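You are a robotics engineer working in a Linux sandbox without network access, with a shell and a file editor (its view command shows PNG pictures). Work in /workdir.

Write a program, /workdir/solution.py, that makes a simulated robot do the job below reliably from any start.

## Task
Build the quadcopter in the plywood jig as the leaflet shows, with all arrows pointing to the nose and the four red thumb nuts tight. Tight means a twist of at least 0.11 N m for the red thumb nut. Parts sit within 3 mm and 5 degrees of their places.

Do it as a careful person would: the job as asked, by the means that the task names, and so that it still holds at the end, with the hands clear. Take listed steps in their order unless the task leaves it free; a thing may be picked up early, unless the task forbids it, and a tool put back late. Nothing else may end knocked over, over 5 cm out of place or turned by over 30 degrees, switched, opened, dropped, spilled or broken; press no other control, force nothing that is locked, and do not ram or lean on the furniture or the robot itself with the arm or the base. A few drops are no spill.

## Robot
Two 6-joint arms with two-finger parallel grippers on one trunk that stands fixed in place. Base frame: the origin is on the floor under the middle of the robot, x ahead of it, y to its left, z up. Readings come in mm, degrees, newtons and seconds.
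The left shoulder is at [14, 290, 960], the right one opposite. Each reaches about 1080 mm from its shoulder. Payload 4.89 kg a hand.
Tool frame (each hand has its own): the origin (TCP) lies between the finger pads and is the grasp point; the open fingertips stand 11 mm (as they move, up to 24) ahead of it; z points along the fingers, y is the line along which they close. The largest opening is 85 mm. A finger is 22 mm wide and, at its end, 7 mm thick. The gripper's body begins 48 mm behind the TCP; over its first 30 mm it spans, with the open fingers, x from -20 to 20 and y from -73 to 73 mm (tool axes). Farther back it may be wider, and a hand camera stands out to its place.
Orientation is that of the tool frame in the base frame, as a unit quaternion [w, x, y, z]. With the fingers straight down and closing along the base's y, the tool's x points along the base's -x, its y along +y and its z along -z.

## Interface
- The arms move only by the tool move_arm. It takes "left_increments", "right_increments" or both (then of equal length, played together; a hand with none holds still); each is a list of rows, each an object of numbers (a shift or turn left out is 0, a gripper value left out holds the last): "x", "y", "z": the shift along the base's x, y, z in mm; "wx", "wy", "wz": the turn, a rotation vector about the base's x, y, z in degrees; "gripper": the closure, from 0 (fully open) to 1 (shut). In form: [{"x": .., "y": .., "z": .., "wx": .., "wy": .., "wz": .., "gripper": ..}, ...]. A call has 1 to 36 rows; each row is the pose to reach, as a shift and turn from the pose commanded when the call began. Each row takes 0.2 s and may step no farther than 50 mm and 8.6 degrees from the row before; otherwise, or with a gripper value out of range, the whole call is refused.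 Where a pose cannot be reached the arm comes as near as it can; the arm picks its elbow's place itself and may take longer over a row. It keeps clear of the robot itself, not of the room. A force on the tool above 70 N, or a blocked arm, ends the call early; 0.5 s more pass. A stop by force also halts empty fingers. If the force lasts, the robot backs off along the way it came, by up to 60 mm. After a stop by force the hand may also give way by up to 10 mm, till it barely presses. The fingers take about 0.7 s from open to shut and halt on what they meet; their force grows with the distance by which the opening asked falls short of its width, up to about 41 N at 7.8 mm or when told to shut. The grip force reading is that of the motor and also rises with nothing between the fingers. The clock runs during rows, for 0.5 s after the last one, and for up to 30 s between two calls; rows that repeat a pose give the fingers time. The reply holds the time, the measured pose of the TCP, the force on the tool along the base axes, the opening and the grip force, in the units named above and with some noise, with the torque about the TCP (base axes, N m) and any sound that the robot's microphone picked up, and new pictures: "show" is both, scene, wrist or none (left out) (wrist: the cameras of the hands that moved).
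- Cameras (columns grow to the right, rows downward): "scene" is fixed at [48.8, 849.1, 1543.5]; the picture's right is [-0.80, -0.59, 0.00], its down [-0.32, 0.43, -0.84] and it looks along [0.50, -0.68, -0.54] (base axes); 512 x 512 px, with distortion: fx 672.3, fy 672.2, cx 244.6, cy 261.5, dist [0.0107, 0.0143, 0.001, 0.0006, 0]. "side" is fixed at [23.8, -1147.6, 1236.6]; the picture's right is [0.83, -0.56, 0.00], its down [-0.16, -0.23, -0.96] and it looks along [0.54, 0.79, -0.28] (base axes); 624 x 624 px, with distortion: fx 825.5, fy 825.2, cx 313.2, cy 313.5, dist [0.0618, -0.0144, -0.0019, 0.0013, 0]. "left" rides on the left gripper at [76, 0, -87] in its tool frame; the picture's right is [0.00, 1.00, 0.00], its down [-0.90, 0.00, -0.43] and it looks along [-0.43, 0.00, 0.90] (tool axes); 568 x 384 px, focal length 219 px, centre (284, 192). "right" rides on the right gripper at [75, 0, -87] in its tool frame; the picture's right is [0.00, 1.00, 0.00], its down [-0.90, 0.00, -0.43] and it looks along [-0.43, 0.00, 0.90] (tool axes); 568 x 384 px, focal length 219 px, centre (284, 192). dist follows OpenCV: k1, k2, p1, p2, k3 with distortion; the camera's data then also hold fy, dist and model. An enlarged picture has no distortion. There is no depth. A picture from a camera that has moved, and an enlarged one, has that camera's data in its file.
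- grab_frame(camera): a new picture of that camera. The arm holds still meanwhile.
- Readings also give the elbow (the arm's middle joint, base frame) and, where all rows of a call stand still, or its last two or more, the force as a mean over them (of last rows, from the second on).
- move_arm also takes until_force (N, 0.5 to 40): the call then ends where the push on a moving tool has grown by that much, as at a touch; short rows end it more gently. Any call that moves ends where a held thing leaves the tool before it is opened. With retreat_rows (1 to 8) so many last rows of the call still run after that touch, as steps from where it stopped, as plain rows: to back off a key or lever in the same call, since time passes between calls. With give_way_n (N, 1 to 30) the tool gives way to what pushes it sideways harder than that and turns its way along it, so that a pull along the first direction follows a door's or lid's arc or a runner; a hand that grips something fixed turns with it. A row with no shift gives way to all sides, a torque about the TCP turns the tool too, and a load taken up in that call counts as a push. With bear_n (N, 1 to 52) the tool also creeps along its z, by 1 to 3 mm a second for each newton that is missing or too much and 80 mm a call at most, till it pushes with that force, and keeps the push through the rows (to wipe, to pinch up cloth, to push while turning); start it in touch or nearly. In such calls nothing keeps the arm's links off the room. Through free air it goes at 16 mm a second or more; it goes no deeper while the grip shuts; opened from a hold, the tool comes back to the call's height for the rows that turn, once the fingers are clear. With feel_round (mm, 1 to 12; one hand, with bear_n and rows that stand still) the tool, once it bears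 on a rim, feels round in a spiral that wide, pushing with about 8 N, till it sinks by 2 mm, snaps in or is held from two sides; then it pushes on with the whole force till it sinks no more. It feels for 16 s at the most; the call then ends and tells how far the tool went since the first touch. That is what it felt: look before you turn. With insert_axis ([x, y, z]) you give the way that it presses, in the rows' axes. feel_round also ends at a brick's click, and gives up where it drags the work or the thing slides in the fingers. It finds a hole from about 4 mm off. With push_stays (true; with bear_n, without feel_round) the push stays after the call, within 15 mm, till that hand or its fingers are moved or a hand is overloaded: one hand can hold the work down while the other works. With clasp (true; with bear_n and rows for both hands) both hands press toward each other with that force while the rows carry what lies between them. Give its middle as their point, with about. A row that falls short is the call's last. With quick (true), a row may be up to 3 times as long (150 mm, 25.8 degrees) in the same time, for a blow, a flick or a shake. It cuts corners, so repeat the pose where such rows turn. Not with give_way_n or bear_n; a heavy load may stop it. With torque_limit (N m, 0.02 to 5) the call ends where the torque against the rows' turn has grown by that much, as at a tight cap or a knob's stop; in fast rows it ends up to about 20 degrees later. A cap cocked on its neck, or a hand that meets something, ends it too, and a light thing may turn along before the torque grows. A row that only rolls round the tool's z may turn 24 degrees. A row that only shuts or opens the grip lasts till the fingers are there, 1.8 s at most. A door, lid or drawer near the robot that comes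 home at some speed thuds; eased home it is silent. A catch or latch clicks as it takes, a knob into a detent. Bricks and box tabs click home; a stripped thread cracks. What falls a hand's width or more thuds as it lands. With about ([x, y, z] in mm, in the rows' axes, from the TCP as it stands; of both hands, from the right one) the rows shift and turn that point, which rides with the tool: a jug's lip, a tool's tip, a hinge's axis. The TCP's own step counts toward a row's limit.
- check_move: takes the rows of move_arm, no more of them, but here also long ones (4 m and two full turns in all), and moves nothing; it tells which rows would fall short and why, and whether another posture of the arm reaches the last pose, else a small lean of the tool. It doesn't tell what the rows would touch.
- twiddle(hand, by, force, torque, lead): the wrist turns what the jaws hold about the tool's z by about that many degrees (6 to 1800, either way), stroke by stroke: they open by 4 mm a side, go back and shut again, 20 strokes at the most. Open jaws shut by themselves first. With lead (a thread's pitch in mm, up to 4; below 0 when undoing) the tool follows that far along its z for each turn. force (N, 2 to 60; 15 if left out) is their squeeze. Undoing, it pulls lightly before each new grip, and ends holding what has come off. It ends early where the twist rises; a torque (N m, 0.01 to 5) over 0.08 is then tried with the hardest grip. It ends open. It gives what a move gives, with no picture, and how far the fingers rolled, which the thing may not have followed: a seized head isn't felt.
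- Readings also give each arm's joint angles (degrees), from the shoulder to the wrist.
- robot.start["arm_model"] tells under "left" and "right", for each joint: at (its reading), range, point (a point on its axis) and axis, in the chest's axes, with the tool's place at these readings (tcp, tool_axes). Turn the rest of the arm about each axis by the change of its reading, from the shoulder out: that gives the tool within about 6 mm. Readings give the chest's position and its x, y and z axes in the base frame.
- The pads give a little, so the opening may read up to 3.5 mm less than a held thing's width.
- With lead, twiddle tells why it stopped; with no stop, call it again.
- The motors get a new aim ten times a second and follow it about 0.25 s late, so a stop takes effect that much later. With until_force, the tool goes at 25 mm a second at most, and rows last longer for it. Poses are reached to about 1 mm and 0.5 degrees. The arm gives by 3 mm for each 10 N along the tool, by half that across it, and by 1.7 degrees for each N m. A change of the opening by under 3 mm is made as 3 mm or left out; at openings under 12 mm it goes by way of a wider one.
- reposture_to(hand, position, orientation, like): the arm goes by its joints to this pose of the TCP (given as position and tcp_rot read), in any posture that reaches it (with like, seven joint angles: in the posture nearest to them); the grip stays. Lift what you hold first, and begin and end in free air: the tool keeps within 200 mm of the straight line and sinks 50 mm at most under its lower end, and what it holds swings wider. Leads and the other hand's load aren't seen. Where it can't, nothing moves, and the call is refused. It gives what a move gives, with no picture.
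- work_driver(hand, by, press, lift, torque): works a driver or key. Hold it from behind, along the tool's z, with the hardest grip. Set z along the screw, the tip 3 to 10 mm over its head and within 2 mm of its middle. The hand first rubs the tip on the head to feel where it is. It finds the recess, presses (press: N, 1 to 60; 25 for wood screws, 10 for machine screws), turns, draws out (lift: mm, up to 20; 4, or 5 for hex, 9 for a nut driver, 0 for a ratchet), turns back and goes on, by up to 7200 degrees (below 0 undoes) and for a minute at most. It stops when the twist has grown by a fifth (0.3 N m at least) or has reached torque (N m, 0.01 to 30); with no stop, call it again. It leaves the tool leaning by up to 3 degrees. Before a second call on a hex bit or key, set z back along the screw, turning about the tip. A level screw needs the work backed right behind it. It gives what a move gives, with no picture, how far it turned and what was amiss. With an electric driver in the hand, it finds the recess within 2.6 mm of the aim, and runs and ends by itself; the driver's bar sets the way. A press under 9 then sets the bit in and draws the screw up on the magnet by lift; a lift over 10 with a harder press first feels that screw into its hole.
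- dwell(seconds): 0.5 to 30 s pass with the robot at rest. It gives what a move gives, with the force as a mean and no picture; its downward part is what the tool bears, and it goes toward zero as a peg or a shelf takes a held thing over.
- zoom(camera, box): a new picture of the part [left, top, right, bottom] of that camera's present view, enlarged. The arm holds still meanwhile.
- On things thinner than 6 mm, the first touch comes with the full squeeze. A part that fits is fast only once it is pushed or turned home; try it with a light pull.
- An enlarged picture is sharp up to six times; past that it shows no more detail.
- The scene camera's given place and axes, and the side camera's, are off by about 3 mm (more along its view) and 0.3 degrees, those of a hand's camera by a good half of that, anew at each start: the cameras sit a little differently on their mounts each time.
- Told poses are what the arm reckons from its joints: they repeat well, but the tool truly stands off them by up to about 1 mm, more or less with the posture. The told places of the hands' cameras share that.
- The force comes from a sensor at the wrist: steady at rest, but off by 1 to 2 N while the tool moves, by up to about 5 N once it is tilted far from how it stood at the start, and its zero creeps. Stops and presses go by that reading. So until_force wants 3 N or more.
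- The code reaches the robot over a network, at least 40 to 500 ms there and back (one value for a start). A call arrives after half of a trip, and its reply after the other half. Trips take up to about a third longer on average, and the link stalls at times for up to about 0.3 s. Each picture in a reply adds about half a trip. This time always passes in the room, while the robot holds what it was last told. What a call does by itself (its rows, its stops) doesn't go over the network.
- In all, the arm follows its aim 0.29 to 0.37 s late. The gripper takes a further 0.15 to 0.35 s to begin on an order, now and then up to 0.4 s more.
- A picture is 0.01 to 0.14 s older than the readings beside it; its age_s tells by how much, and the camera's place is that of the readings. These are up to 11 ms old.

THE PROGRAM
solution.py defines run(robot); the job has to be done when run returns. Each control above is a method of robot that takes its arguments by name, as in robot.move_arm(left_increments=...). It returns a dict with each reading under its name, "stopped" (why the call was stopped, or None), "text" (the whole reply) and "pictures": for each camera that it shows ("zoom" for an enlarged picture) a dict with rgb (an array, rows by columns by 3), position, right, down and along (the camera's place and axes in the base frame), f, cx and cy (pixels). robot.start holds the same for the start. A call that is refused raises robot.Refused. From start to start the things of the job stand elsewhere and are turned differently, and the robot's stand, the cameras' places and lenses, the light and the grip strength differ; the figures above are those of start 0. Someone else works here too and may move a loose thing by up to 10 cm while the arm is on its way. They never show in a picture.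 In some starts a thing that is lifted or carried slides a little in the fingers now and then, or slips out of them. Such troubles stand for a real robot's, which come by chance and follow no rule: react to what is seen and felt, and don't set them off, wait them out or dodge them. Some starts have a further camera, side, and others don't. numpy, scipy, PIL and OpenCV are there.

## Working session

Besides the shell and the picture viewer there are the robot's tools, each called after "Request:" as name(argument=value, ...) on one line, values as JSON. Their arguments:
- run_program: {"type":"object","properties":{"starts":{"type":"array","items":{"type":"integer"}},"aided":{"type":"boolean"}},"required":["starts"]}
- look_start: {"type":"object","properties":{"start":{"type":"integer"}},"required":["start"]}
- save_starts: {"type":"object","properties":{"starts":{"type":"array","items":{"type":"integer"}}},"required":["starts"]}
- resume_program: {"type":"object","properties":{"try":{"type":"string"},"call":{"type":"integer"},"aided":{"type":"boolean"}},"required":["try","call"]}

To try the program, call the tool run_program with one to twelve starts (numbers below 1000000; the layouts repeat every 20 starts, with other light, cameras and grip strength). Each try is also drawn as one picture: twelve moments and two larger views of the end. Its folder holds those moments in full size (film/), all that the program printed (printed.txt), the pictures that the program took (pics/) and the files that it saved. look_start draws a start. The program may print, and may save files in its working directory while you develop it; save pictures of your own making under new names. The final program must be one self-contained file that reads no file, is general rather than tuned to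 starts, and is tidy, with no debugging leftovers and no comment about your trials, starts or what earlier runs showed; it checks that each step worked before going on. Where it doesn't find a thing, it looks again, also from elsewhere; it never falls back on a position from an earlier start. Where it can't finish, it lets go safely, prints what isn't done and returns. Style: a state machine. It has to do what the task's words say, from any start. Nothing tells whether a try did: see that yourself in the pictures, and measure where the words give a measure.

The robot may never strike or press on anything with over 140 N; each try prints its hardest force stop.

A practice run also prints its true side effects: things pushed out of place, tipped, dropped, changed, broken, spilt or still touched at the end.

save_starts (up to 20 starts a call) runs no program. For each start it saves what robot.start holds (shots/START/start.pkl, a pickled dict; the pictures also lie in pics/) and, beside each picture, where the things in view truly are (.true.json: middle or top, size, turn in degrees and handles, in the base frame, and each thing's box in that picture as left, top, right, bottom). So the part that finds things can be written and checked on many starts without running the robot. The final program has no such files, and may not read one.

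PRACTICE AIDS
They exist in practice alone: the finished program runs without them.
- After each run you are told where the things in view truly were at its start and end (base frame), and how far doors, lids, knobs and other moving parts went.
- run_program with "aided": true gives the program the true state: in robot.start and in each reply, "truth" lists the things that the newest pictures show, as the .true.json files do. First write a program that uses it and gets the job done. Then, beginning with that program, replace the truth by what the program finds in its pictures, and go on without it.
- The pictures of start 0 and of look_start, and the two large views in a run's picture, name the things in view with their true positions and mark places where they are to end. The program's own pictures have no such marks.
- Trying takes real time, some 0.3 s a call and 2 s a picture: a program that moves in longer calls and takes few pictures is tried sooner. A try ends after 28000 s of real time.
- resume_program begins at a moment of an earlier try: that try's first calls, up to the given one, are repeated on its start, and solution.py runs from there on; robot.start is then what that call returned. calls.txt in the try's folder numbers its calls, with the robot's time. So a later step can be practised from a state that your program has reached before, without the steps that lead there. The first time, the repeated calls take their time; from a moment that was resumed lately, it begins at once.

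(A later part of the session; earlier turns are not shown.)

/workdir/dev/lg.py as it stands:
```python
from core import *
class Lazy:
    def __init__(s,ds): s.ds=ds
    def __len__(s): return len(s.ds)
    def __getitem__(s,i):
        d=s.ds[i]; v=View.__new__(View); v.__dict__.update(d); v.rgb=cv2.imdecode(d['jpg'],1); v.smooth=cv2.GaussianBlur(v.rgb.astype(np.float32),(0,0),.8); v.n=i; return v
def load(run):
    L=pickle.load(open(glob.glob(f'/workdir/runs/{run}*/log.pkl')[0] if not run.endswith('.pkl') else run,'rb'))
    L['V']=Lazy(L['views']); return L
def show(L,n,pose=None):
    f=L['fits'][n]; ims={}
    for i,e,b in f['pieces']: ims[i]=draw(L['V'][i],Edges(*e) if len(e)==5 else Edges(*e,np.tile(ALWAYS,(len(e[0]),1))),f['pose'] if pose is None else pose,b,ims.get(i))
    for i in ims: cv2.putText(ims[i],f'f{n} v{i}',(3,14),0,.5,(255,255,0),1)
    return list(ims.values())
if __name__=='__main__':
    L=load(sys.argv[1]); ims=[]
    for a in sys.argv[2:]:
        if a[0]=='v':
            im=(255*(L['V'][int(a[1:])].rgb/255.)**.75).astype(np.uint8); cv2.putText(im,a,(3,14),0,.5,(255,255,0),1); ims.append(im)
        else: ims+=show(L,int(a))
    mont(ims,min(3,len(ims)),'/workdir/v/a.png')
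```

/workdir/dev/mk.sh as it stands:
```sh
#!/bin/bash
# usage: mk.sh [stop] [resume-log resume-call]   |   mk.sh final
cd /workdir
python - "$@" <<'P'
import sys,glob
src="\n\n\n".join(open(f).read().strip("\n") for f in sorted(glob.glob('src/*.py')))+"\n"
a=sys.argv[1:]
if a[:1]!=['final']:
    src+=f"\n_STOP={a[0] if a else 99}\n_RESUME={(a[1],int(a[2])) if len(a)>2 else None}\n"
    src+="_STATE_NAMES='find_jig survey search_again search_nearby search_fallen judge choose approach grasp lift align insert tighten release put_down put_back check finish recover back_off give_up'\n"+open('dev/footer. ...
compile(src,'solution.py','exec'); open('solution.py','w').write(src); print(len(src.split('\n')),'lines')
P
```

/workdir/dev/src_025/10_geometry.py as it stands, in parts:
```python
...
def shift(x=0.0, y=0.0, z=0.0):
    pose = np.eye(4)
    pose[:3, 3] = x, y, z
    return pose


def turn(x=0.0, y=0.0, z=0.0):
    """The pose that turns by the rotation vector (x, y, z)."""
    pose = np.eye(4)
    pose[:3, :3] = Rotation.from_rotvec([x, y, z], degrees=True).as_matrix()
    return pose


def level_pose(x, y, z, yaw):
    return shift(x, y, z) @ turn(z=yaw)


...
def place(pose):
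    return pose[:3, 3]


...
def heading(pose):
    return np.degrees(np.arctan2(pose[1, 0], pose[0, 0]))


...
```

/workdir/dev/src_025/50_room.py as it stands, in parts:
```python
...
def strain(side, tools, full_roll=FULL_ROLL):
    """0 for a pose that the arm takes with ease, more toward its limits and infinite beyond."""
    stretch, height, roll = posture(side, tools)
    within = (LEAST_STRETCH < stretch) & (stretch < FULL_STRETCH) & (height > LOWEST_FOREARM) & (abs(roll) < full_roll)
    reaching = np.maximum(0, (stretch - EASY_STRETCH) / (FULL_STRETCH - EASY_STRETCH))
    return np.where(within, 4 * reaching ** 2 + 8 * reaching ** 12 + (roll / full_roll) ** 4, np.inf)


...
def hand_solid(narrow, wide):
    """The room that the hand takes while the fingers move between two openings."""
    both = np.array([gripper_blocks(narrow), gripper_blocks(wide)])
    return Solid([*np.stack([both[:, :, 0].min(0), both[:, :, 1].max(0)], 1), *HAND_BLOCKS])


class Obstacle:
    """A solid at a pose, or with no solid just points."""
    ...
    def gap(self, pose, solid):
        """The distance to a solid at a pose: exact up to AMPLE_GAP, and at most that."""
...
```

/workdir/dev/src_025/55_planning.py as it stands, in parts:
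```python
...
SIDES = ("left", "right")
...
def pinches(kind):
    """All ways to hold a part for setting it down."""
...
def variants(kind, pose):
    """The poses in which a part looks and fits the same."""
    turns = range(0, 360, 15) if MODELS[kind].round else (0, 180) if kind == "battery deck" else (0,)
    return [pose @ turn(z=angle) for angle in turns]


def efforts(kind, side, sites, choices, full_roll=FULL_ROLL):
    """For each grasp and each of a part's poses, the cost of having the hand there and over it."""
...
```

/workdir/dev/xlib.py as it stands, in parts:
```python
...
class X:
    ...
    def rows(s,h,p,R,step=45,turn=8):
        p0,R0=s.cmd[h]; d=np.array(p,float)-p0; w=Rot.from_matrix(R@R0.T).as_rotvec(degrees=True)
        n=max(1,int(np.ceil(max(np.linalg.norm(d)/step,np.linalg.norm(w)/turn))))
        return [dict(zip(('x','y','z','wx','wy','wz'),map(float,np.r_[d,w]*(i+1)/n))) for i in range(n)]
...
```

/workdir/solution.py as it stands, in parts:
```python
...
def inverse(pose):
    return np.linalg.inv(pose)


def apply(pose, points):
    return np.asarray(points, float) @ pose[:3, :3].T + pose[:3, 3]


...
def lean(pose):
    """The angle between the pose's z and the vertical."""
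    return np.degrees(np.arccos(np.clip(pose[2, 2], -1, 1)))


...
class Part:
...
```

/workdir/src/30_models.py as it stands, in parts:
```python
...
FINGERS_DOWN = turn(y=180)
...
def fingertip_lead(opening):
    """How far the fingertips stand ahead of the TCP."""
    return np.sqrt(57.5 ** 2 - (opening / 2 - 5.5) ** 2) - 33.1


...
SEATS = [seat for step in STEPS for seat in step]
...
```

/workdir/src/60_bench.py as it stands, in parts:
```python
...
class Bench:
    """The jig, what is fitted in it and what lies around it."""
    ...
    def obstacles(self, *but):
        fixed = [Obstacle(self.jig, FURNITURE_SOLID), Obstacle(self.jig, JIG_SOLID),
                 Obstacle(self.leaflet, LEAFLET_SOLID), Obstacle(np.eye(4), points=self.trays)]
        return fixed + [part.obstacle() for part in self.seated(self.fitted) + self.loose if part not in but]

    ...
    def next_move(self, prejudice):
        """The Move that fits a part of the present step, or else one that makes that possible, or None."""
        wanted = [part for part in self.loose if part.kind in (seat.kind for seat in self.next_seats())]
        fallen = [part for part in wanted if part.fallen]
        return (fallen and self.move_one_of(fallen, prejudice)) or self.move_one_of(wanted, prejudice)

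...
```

View /workdir/v/a.png

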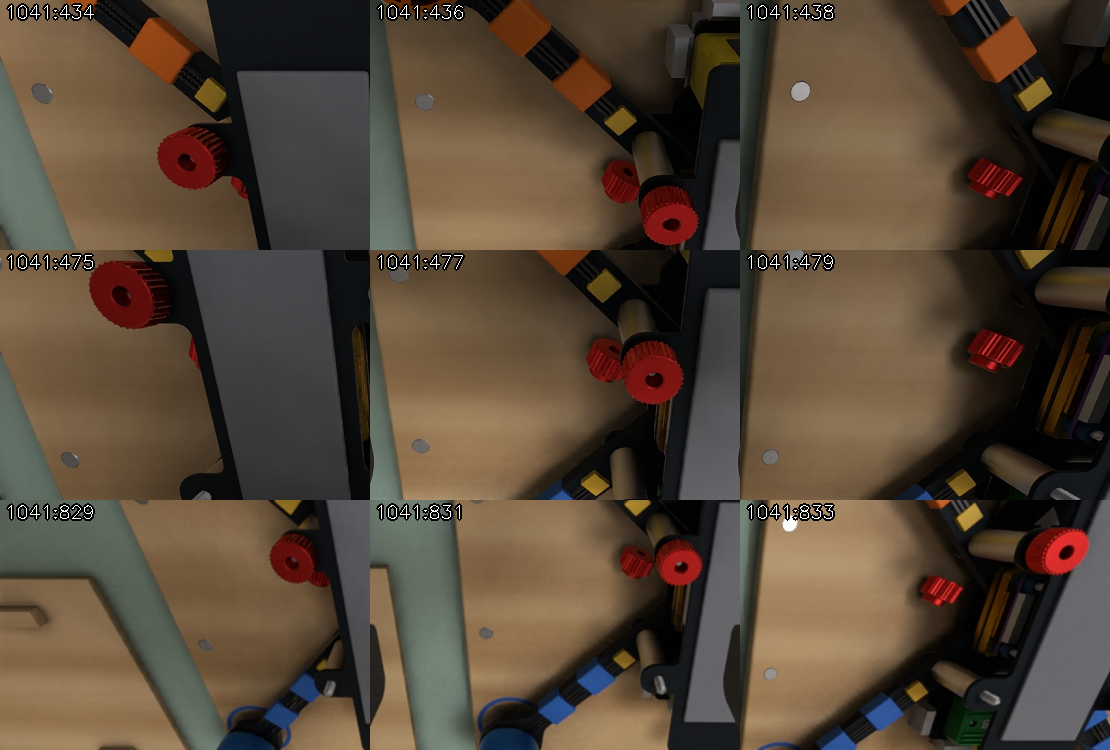

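```bash
cd /workdir && sed -n 226,256p solution.py; sed -n 984,1100p solution.py; cd dev && cat > t86.py <<'E'
from lg import *
L=load('027_start1041')
for st in L['states']:
    if st['call']>500: print(st['call'],[(k,apply(inverse(st['jig']),Part(k,p).middle).round(),round(lean(p)),round(s,2)) for k,p,s in st['loose']],len(st['fitted']))
E
python t86.py
```

```text
               block(-62, 62, -62, 62, -305, -185)]


def fingertip_lead(opening):
    """How far the fingertips stand ahead of the TCP."""
    return np.sqrt(57.5 ** 2 - (opening / 2 - 5.5) ** 2) - 33.1


def gripper_blocks(opening, margin=0.0):
    """The palm, the fingers and their linkage in the tool frame."""
    tip, inner = fingertip_lead(opening), opening / 2
    blocks = [block(-38, 38, -38, 38, -190, -75), block(-20, 20, -20, 20, -75, -48)]
    for x, near, far, z0, z1 in ((11, inner, inner + 7.5, tip - 38, tip),
                                 (9, inner + 6, inner + 14, tip - 38, tip - 17),
                                 (13.5, inner + 1, inner + 27, tip - 55, tip - 36),
                                 (20, min(inner, 14), max(inner + 31, 62), -90, tip - 46)):
        blocks += [block(-x, x, near, far, z0, z1), block(-x, x, -far, -near, z0, z1)]
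    return np.array(blocks, float) + np.array([[-margin], [margin]])


def open_gripper_edges():
    """Straight edges of the open pads and of the palm, as the hand's camera sees them."""
    dark_on_left = [((-10.39, -42.44, -24.77), (-11.11, -42.79, 4.53)), ((-6.18, -42.82, 11.96), (5.15, -42.68, 11.63)),
                    ((9.53, -43.66, 10.26), (9.10, -50.05, 10.92)), ((11.14, -44.10, 5.29), (11.15, -44.10, -24.85)),
                    ((10.91, -49.39, -24.60), (11.15, -49.21, 5.19)), ((10.77, -7.81, -48.20), (10.85, -14.85, -48.25)),
                    ((10.65, -0.53, -50.09), (10.66, -6.84, -48.41)),
                    ((10.36, -15.38, -48.60), (10.05, -15.46, -50.10))]
    lines = np.array(dark_on_left)
    lines = np.concatenate([lines, lines[:, ::-1] * [1, -1, 1]])
    starts, legs = lines[:, :1], lines[:, 1:] - lines[:, :1]
    points = (starts + legs * np.linspace(0.04, 0.96, 12)[:, None]).reshape(-1, 3)
Posture = namedtuple("Posture", "stretch height roll")


def wrist_link(side, wrist, axis):
    """The direction from the wrist to the forearm's end, with the fingers along an axis: the tool's x at no roll."""
    x, y, _ = np.moveaxis(wrist - ARM_BASE[side], -1, 0)
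    azimuth = np.arctan2(y, x) - np.arcsin(np.clip(WRIST_OFFSET[side] / np.hypot(x, y), -1, 1))
    return unit(np.cross(np.stack([-np.sin(azimuth), np.cos(azimuth), np.zeros_like(x)], -1), axis))


def posture(side, tools):
    """The Posture for one tool pose or for an array of them."""
    x, y, axis, point = np.moveaxis(tools[..., :3, :], -1, 0)
    wrist = point - HAND_LENGTH * axis
    link = wrist_link(side, wrist, axis)
    end = wrist + WRIST_LINK * link
    stretch = np.sqrt(np.maximum(((end - ARM_BASE[side]) ** 2).sum(-1) - WRIST_OFFSET[side] ** 2, 0))
    return Posture(stretch, end[..., 2], np.degrees(np.arctan2((link * y).sum(-1), (link * x).sum(-1))))


def tool_pose(side, point, axis, roll):
    pose, link = shift(*point), wrist_link(side, point - HAND_LENGTH * axis, axis)
    pose[:3, :3] = np.c_[link, np.cross(axis, link), axis]
    return pose @ turn(z=-roll)


def strain(side, tools, full_roll=FULL_ROLL):
    """0 for a pose that the arm takes with ease, more toward its limits and infinite beyond."""
    stretch, height, roll = posture(side, tools)
    within = (LEAST_STRETCH < stretch) & (stretch < FULL_STRETCH) & (height > LOWEST_FOREARM) & (abs(roll) < full_roll)
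    reaching = np.maximum(0, (stretch - EASY_STRETCH) / (FULL_STRETCH - EASY_STRETCH))
    return np.where(within, 4 * reaching ** 2 + 8 * reaching ** 12 + (roll / full_roll) ** 4, np.inf)


def line(side, start, end, pace, turn_pace=7.0):
    """Poses from one tool pose on to another, in steps, rolling the way that the wrist can."""
    rolls = posture(side, start).roll, posture(side, end).roll
    angle = max(norm(rotation_vector(end @ inverse(start))), abs(rolls[1] - rolls[0]))
    count = int(max(norm(place(end) - place(start)) / pace, angle / turn_pace)) + 1
    while True:
        poses = [tool_pose(side, (1 - s) * place(start) + s * place(end), unit((1 - s) * start[:3, 2] + s * end[:3, 2]),
                           (1 - s) * rolls[0] + s * rolls[1]) for s in np.linspace(0, 1, count + 1)]
        if all(norm(difference(b, a)[3:]) < turn_pace + 1 for a, b in zip(poses, poses[1:])):
            return poses[1:]
        count += 1 + count // 4


# ---------------------------------------------------------------- clearance

TOUCHING, AMPLE_GAP = 0.5, 9.0


def edge_points(blocks, step=3.0):
    """Points along the edges of blocks."""
    points = []
    for low, high in np.asarray(blocks, float):
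        for axis in range(3):
            ticks = list(zip(low, high))
            ticks[axis] = np.linspace(low[axis], high[axis], int((high[axis] - low[axis]) / step) + 2)
            points += itertools.product(*ticks)
    return np.array(points)


def distances(points, blocks):
    """For each point, the least distance to blocks, below 0 inside."""
    excess = np.maximum(blocks[:, None, 0] - points, points - blocks[:, None, 1])
    return (np.sqrt((np.maximum(excess, 0) ** 2).sum(2)) + np.minimum(excess.max(2), 0)).min(0)


class Solid:
    """Blocks in their own frame."""

    def __init__(self, blocks):
        self.blocks = np.asarray(blocks, float)
        self.corners = corner_points(blocks)
        self.low, self.high = self.corners.min(0), self.corners.max(0)

    def edges(self):
        return edge_points(self.blocks)


@functools.cache
def part_solid(kind):
    return Solid(MODELS[kind].blocks)


@functools.cache
def hand_solid(narrow, wide):
    """The room that the hand takes while the fingers move between two openings."""
    both = np.array([gripper_blocks(narrow), gripper_blocks(wide)])
    return Solid([*np.stack([both[:, :, 0].min(0), both[:, :, 1].max(0)], 1), *HAND_BLOCKS])


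class Obstacle:
    """A solid at a pose, or with no solid just points."""

    def __init__(self, pose, solid=None, points=None):
        self.inward, self.solid = inverse(pose), solid
        self.points = apply(pose, solid.edges if solid else points)
        self.centre = self.points.sum(0) / max(len(self.points), 1)
        self.radius = np.linalg.norm(self.points - self.centre, axis=1).max(initial=0)

    def gap(self, pose, solid):
        """The distance to a solid at a pose: exact up to AMPLE_GAP, and at most that."""
        gap = distances(apply(self.inward @ pose, solid.corners), self.solid.blocks).min() if self.solid else np.inf
        if gap < 0:
            return gap
        points = (self.points - place(pose)) @ pose[:3, :3]
        near = ((points > solid.low - AMPLE_GAP) & (points < solid.high + AMPLE_GAP)).all(1)
        return min(gap, distances(points[near], solid.blocks).min(initial=AMPLE_GAP))


def crowding(pose, solid, obstacles):
    """0 for a solid with ample room, more as things come near and infinite where it touches one."""
    centres = (np.array([obstacle.centre for obstacle in obstacles]) - place(pose)) @ pose[:3, :3]
    total = 0.0
552 [('thumb nut', array([181., 146.,  -4.]), 0, 0.72), ('thumb nut', array([116., 284.,  -4.]), 0, 0.7), ('thumb nut', array([ 8., 41.,  8.]), 91, 0.48)] 15
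581 [('thumb nut', array([180., 146.,  -5.]), 0, 0.72), ('thumb nut', array([ 8., 39.,  7.]), 91, 0.48)] 16
598 [('thumb nut', array([180., 146.,  -5.]), 0, 0.89)] 16
626 [] 17
638 [('thumb nut', array([ 11., -39.,   6.]), 0, 0.69)] 17
675 [('thumb nut', array([10., 38.,  6.]), 0, 0.48)] 17
865 [('thumb nut', array([ 8., 39.,  8.]), 91, 0.42)] 17
887 [('thumb nut', array([ 11., -39.,   6.]), 0, 0.7)] 17
887 [] 18
```

```bash
cd /workdir/dev && cat > t87.py <<'E'
from lg import *
L=load('027_start1041')
st=[s for s in L['states'] if s['call']==865][0]
B=Bench(st['jig']); B.plate,B.leaflet,B.trays=st['plate'],st['leaflet'],st['trays']; B.loose=[Part(*x) for x in st['loose']]; B.fitted=[SEATS[i] for i in st['fitted']]
p=B.loose[0]; print((inverse(B.jig)@p.pose).round(2))
obs=B.obstacles(p); names=['furn','jig','leaf','tray']+[s.kind+str(place(s.pose)[:2]) for s in B.fitted]
starts=np.array(variants(p.kind,p.pose)); ch=pinches(p.kind); rows=[]
for side in SIDES:
    E=efforts(p.kind,side,starts,ch); print(side,np.isfinite(E).sum())
    if side=='left': continue
    for k,j in zip(*np.nonzero(np.isfinite(E))):
        g=ch[k]; t=starts[j]@g.pose; S=hand_solid(g.width,g.opening)
        if g.opening>g.width+8: continue
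        gaps=[o.gap(t,S) for o in obs]; rows.append((min(gaps),names[int(np.argmin(gaps))],side,g.grip,g.tilt,g.opening,(inverse(B.jig)@t)[:3,2].round(2),(inverse(B.jig)@t)[:3,1].round(2),round(E[k,j],1)))
rows.sort(key=lambda r:-r[0])
for r in rows[:12]: print(r)
t=time.time(); print(B.next_move(lambda *a:0), time.time()-t)
E
time python t87.py
```

```text
[[ 0.02 -0.41  0.91  2.9 ]
 [-0.01 -0.91 -0.41 41.03]
 [ 1.   -0.   -0.02  8.12]
 [ 0.    0.    0.    1.  ]]
left 3301
right 3894
(np.float64(-0.8887814952251745), 'battery deck[0. 0.]', 'right', Pinch(point=(0, 0, 4), axis='y', width=15.5, deeper=2.0), -90, 22.5, array([-0.13, -0.23, -0.97]), array([ 0.39,  0.89, -0.26]), np.float64(2.5))
(np.float64(-0.8887814952251887), 'battery deck[0. 0.]', 'right', Pinch(point=(0, 0, 4), axis='y', width=15.5, deeper=2.0), 90, 22.5, array([-0.13, -0.23, -0.97]), array([-0.39, -0.89,  0.26]), np.float64(2.1))
(np.float64(-0.9700823713961597), 'battery deck[0. 0.]', 'right', Pinch(point=(0, 0, 7.5), axis='y', width=15.5, deeper=2.0), -90, 22.5, array([-0.13, -0.23, -0.97]), array([ 0.39,  0.89, -0.26]), np.float64(2.5))
(np.float64(-0.9700823713961739), 'battery deck[0. 0.]', 'right', Pinch(point=(0, 0, 7.5), axis='y', width=15.5, deeper=2.0), 90, 22.5, array([-0.13, -0.23, -0.97]), array([-0.39, -0.89,  0.26]), np.float64(2.1))
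(np.float64(-1.4999554297604618), 'thumb nut[32. 32.]', 'right', Pinch(point=(0, 0, 11), axis='y', width=15.5, deeper=2.0), -90, 22.5, array([-0.13, -0.23, -0.97]), array([ 0.39,  0.89, -0.26]), np.float64(2.5))
(np.float64(-1.4999554297604618), 'thumb nut[32. 32.]', 'right', Pinch(point=(0, 0, 11), axis='y', width=15.5, deeper=2.0), 90, 22.5, array([-0.13, -0.23, -0.97]), array([-0.39, -0.89,  0.26]), np.float64(2.1))
(np.float64(-1.9701382910304943), 'battery deck[0. 0.]', 'right', Pinch(point=(0, 0, 4), axis='y', width=15.5, deeper=2.0), 90, 22.5, array([-0.13, -0.23, -0.97]), array([-0.39, -0.89,  0.26]), np.float64(2.1))
(np.float64(-1.9701382910305085), 'battery deck[0. 0.]', 'right', Pinch(point=(0, 0, 4), axis='y', width=15.5, deeper=2.0), -90, 22.5, array([-0.13, -0.23, -0.97]), array([ 0.39,  0.89, -0.26]), np.float64(2.5))
(np.float64(-2.0130563231038927), 'thumb nut[32. 32.]', 'right', Pinch(point=(0, 0, 4), axis='y', width=15.5, deeper=2.0), -75, 22.5, array([-0.36, -0.11, -0.93]), array([ 0.39,  0.89, -0.26]), np.float64(2.5))
(np.float64(-2.0130563231038963), 'thumb nut[32. 32.]', 'right', Pinch(point=(0, 0, 4), axis='y', width=15.5, deeper=2.0), 75, 22.5, array([-0.36, -0.11, -0.93]), array([-0.39, -0.89,  0.26]), np.float64(2.1))
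(np.float64(-2.1692237314041094), 'thumb nut[32. 32.]', 'right', Pinch(point=(0, 0, 7.5), axis='y', width=15.5, deeper=2.0), -75, 22.5, array([-0.36, -0.11, -0.93]), array([ 0.39,  0.89, -0.26]), np.float64(2.5))
(np.float64(-2.1692237314041165), 'thumb nut[32. 32.]', 'right', Pinch(point=(0, 0, 7.5), axis='y', width=15.5, deeper=2.0), 75, 22.5, array([-0.36, -0.11, -0.93]), array([-0.39, -0.89,  0.26]), np.float64(2.1))
None 8.261521816253662
real	0m13.540s
user	0m13.537s
sys	0m0.135s
```

```bash
cd /workdir/dev && cat > t88.py <<'E'
from lg import *
L=load('027_start1041')
st=[s for s in L['states'] if s['call']==865][0]
B=Bench(st['jig']); B.plate,B.leaflet,B.trays=st['plate'],st['leaflet'],st['trays']; B.loose=[Part(*x) for x in st['loose']]; B.fitted=[SEATS[i] for i in st['fitted']]
p=B.loose[0]
obs=B.obstacles(p); names=['furn','jig','leaf','tray']+[s.kind+str(place(s.pose)[:2]) for s in B.fitted]
itself=Obstacle(p.pose,p.solid); rows=[]
c=p.middle
for yaw,tilt,(across,back),op,aside in itertools.product(range(60,121,10),(30,40,50,60),((0,9),(0,4),(4,6),(-4,6),(7.3,3.6),(-7.3,3.6),(9,2),(-9,2)),(20,24),(0,-3,3)):
    t=level_pose(*c,heading(B.jig)+yaw)@turn(y=tilt)@FINGERS_DOWN@shift(across,aside,back-fingertip_lead(12))
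    S=hand_solid(12,op); gaps=[o.gap(t,S) for o in obs]
    rows.append((round(min(gaps),1),names[int(np.argmin(gaps))],yaw,tilt,across,back,op,aside,round(itself.gap(t,hand_solid(op,op)),1),round(float(strain('right',t)),1),round(float(strain('right',t@turn(z=180))),1)))
rows.sort(key=lambda r:-r[0])
for r in rows[:25]: print(r)
for y in range(60,121,10): print(y,[r for r in rows if r[2]==y][0])
E
time python t88.py
```

```text
(np.float64(-0.1), 'orange arm[0. 0.]', 80, 60, 7.3, 3.6, 20, 3, np.float64(-0.9), inf, inf)
(np.float64(-0.1), 'orange arm[0. 0.]', 100, 60, 9, 2, 20, 3, np.float64(-2.6), 0.1, 0.1)
(np.float64(-0.4), 'speed controller[0. 0.]', 110, 60, 9, 2, 20, 3, np.float64(-0.5), 0.0, 0.2)
(np.float64(-0.5), 'blue arm[0. 0.]', 100, 60, 7.3, 3.6, 20, 3, np.float64(-2.6), 0.1, 0.1)
(np.float64(-0.6), 'orange arm[0. 0.]', 80, 60, 9, 2, 20, 3, np.float64(-0.9), inf, inf)
(np.float64(-0.6), 'orange arm[0. 0.]', 90, 60, 9, 2, 20, 3, np.float64(-1.9), 0.2, 0.0)
(np.float64(-0.7), 'orange arm[0. 0.]', 100, 50, 9, 2, 20, 3, np.float64(-0.1), 0.1, 0.1)
(np.float64(-0.9), 'stud plate[0. 0.]', 100, 60, 9, 2, 24, 3, np.float64(-0.6), 0.1, 0.1)
(np.float64(-0.9), 'spacer[32. 32.]', 120, 60, 9, 2, 20, -3, np.float64(-2.0), 0.5, 0.7)
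(np.float64(-1.0), 'speed controller[0. 0.]', 110, 60, 7.3, 3.6, 20, 3, np.float64(-0.1), 0.0, 0.2)
(np.float64(-1.2), 'orange arm[0. 0.]', 90, 60, 9, 2, 24, 3, np.float64(0.1), 0.2, 0.0)
(np.float64(-1.3), 'jig', 90, 50, 4, 6, 20, 3, np.float64(-1.9), 0.2, 0.0)
(np.float64(-1.3), 'jig', 90, 50, 4, 6, 24, 3, np.float64(0.1), 0.2, 0.0)
(np.float64(-1.3), 'orange arm[0. 0.]', 90, 50, 9, 2, 20, 3, np.float64(-1.9), 0.2, 0.0)
(np.float64(-1.3), 'orange arm[0. 0.]', 90, 60, 7.3, 3.6, 20, 3, np.float64(-1.9), 0.2, 0.0)
(np.float64(-1.3), 'jig', 100, 50, 4, 6, 20, 3, np.float64(-2.6), 0.1, 0.1)
(np.float64(-1.4), 'stud plate[0. 0.]', 80, 60, 7.3, 3.6, 24, 3, np.float64(1.1), inf, inf)
(np.float64(-1.6), 'spacer[32. 32.]', 120, 60, 7.3, 3.6, 20, -3, np.float64(-1.7), 0.5, 0.7)
(np.float64(-1.7), 'stud plate[0. 0.]', 60, 50, 4, 6, 20, 3, np.float64(-0.0), 0.6, 0.0)
(np.float64(-1.7), 'jig', 70, 60, -9, 2, 20, -3, np.float64(0.8), inf, inf)
(np.float64(-1.7), 'jig', 70, 60, -9, 2, 24, 0, np.float64(5.3), inf, inf)
(np.float64(-1.7), 'jig', 70, 60, -9, 2, 24, -3, np.float64(2.8), inf, inf)
(np.float64(-1.7), 'jig', 80, 60, -9, 2, 20, -3, np.float64(0.2), inf, inf)
(np.float64(-1.7), 'jig', 90, 60, -9, 2, 20, 0, np.float64(1.1), 0.2, 0.0)
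(np.float64(-1.7), 'jig', 90, 60, -9, 2, 20, -3, np.float64(-0.6), 0.2, 0.0)
60 (np.float64(-1.7), 'stud plate[0. 0.]', 60, 50, 4, 6, 20, 3, np.float64(-0.0), 0.6, 0.0)
70 (np.float64(-1.7), 'jig', 70, 60, -9, 2, 20, -3, np.float64(0.8), inf, inf)
80 (np.float64(-0.1), 'orange arm[0. 0.]', 80, 60, 7.3, 3.6, 20, 3, np.float64(-0.9), inf, inf)
90 (np.float64(-0.6), 'orange arm[0. 0.]', 90, 60, 9, 2, 20, 3, np.float64(-1.9), 0.2, 0.0)
100 (np.float64(-0.1), 'orange arm[0. 0.]', 100, 60, 9, 2, 20, 3, np.float64(-2.6), 0.1, 0.1)
110 (np.float64(-0.4), 'speed controller[0. 0.]', 110, 60, 9, 2, 20, 3, np.float64(-0.5), 0.0, 0.2)
120 (np.float64(-0.9), 'spacer[32. 32.]', 120, 60, 9, 2, 20, -3, np.float64(-2.0), 0.5, 0.7)
real	0m6.809s
user	0m6.844s
sys	0m0.100s
```

```bash
cd /workdir && dev/mk.sh final && cp solution.py dev/final_028.py && cp -r src dev/src_028 && md5sum solution.py && diff dev/final_025.py solution.py; python -m pyflakes solution.py 2>&1 | head; awk 'length>120' solution.py | wc -l; grep -nE "truth|open\(|pickle|TEMP|debug" solution.py
```

```text
2228 lines
5eeff43804aa65029d98f1957dfa43fe  solution.py
273c273
< ESC_HEIGHT, SPACER_HEIGHT, NUT_HEIGHT = 11.0, 30.0, 12.0
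---
> ESC_HEIGHT, SPACER_HEIGHT, NUT_HEIGHT, NUT_COLLAR = 11.0, 30.0, 12.0, 3.0
416a417,423
> 
> def nut_edges(rim):
>     """The edges of a nut that stands on one end, with the upper rim of its knurl at this height."""
>     return joined([hole(0, 0, 2.7, NUT_HEIGHT - 0.1, "red", "black"),
>                    outline(arc(0, 0, 7.8), rim - 0.5, "red", "ground black", 8.2, step=1)])
> 
> 
418,419c425
<     joined([hole(0, 0, 2.7, NUT_HEIGHT - 0.1, "red", "black"),
<             outline(arc(0, 0, 7.8), NUT_HEIGHT - 0.5, "red", "ground black", 8.2, step=1)]),
---
>     nut_edges(NUT_HEIGHT),
423c429
<     [rod("red", (0, 0, 3), (0, 0, NUT_HEIGHT), 7.9), rod("red", (0, 0, 0), (0, 0, 3), 5),
---
>     [rod("red", (0, 0, NUT_COLLAR), (0, 0, NUT_HEIGHT), 7.9), rod("red", (0, 0, 0), (0, 0, NUT_COLLAR), 5),
974a981,995
> def nut_on_end(heart, views, bodies):
>     """The Fit of a nut that stands on either end.
> 
>     Its outline is much the same both ways, but upside down its bore ends above the knurl.
>     """
>     def fit_with(rim):
>         start = shift(*heart) @ shift(z=(NUT_HEIGHT - NUT_COLLAR) / 2 - rim)
>         return fit_edges(nut_edges(rim), start, views, (2, 2, 2, 0.1, 0.1, 4), (3, 2, 1.5, 1, 0.6, 0.4), bodies)
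> 
>     upright, upturned = fit_with(NUT_HEIGHT), fit_with(NUT_HEIGHT - NUT_COLLAR)
>     if upturned.support < upright.support + 0.03:
>         return upright
>     return upturned._replace(pose=upturned.pose @ shift(z=NUT_HEIGHT) @ turn(x=180))
> 
> 
1459c1480,1484
<         part = parts[0]
---
>         part, bodies = parts[0], self.fitted_bodies()
>         if part.kind == "thumb nut":
>             fit = nut_on_end(part.heart, views, bodies)
>             if fit.support > 0.65 and fit.count > 100:
>                 part.pose = fit.pose
1461c1486
<             fit = polish(part.kind, part.pose, views, self.fitted_bodies())
---
>             fit = polish(part.kind, part.pose, views, bodies)
python3.13: No module named pyflakes
0
```

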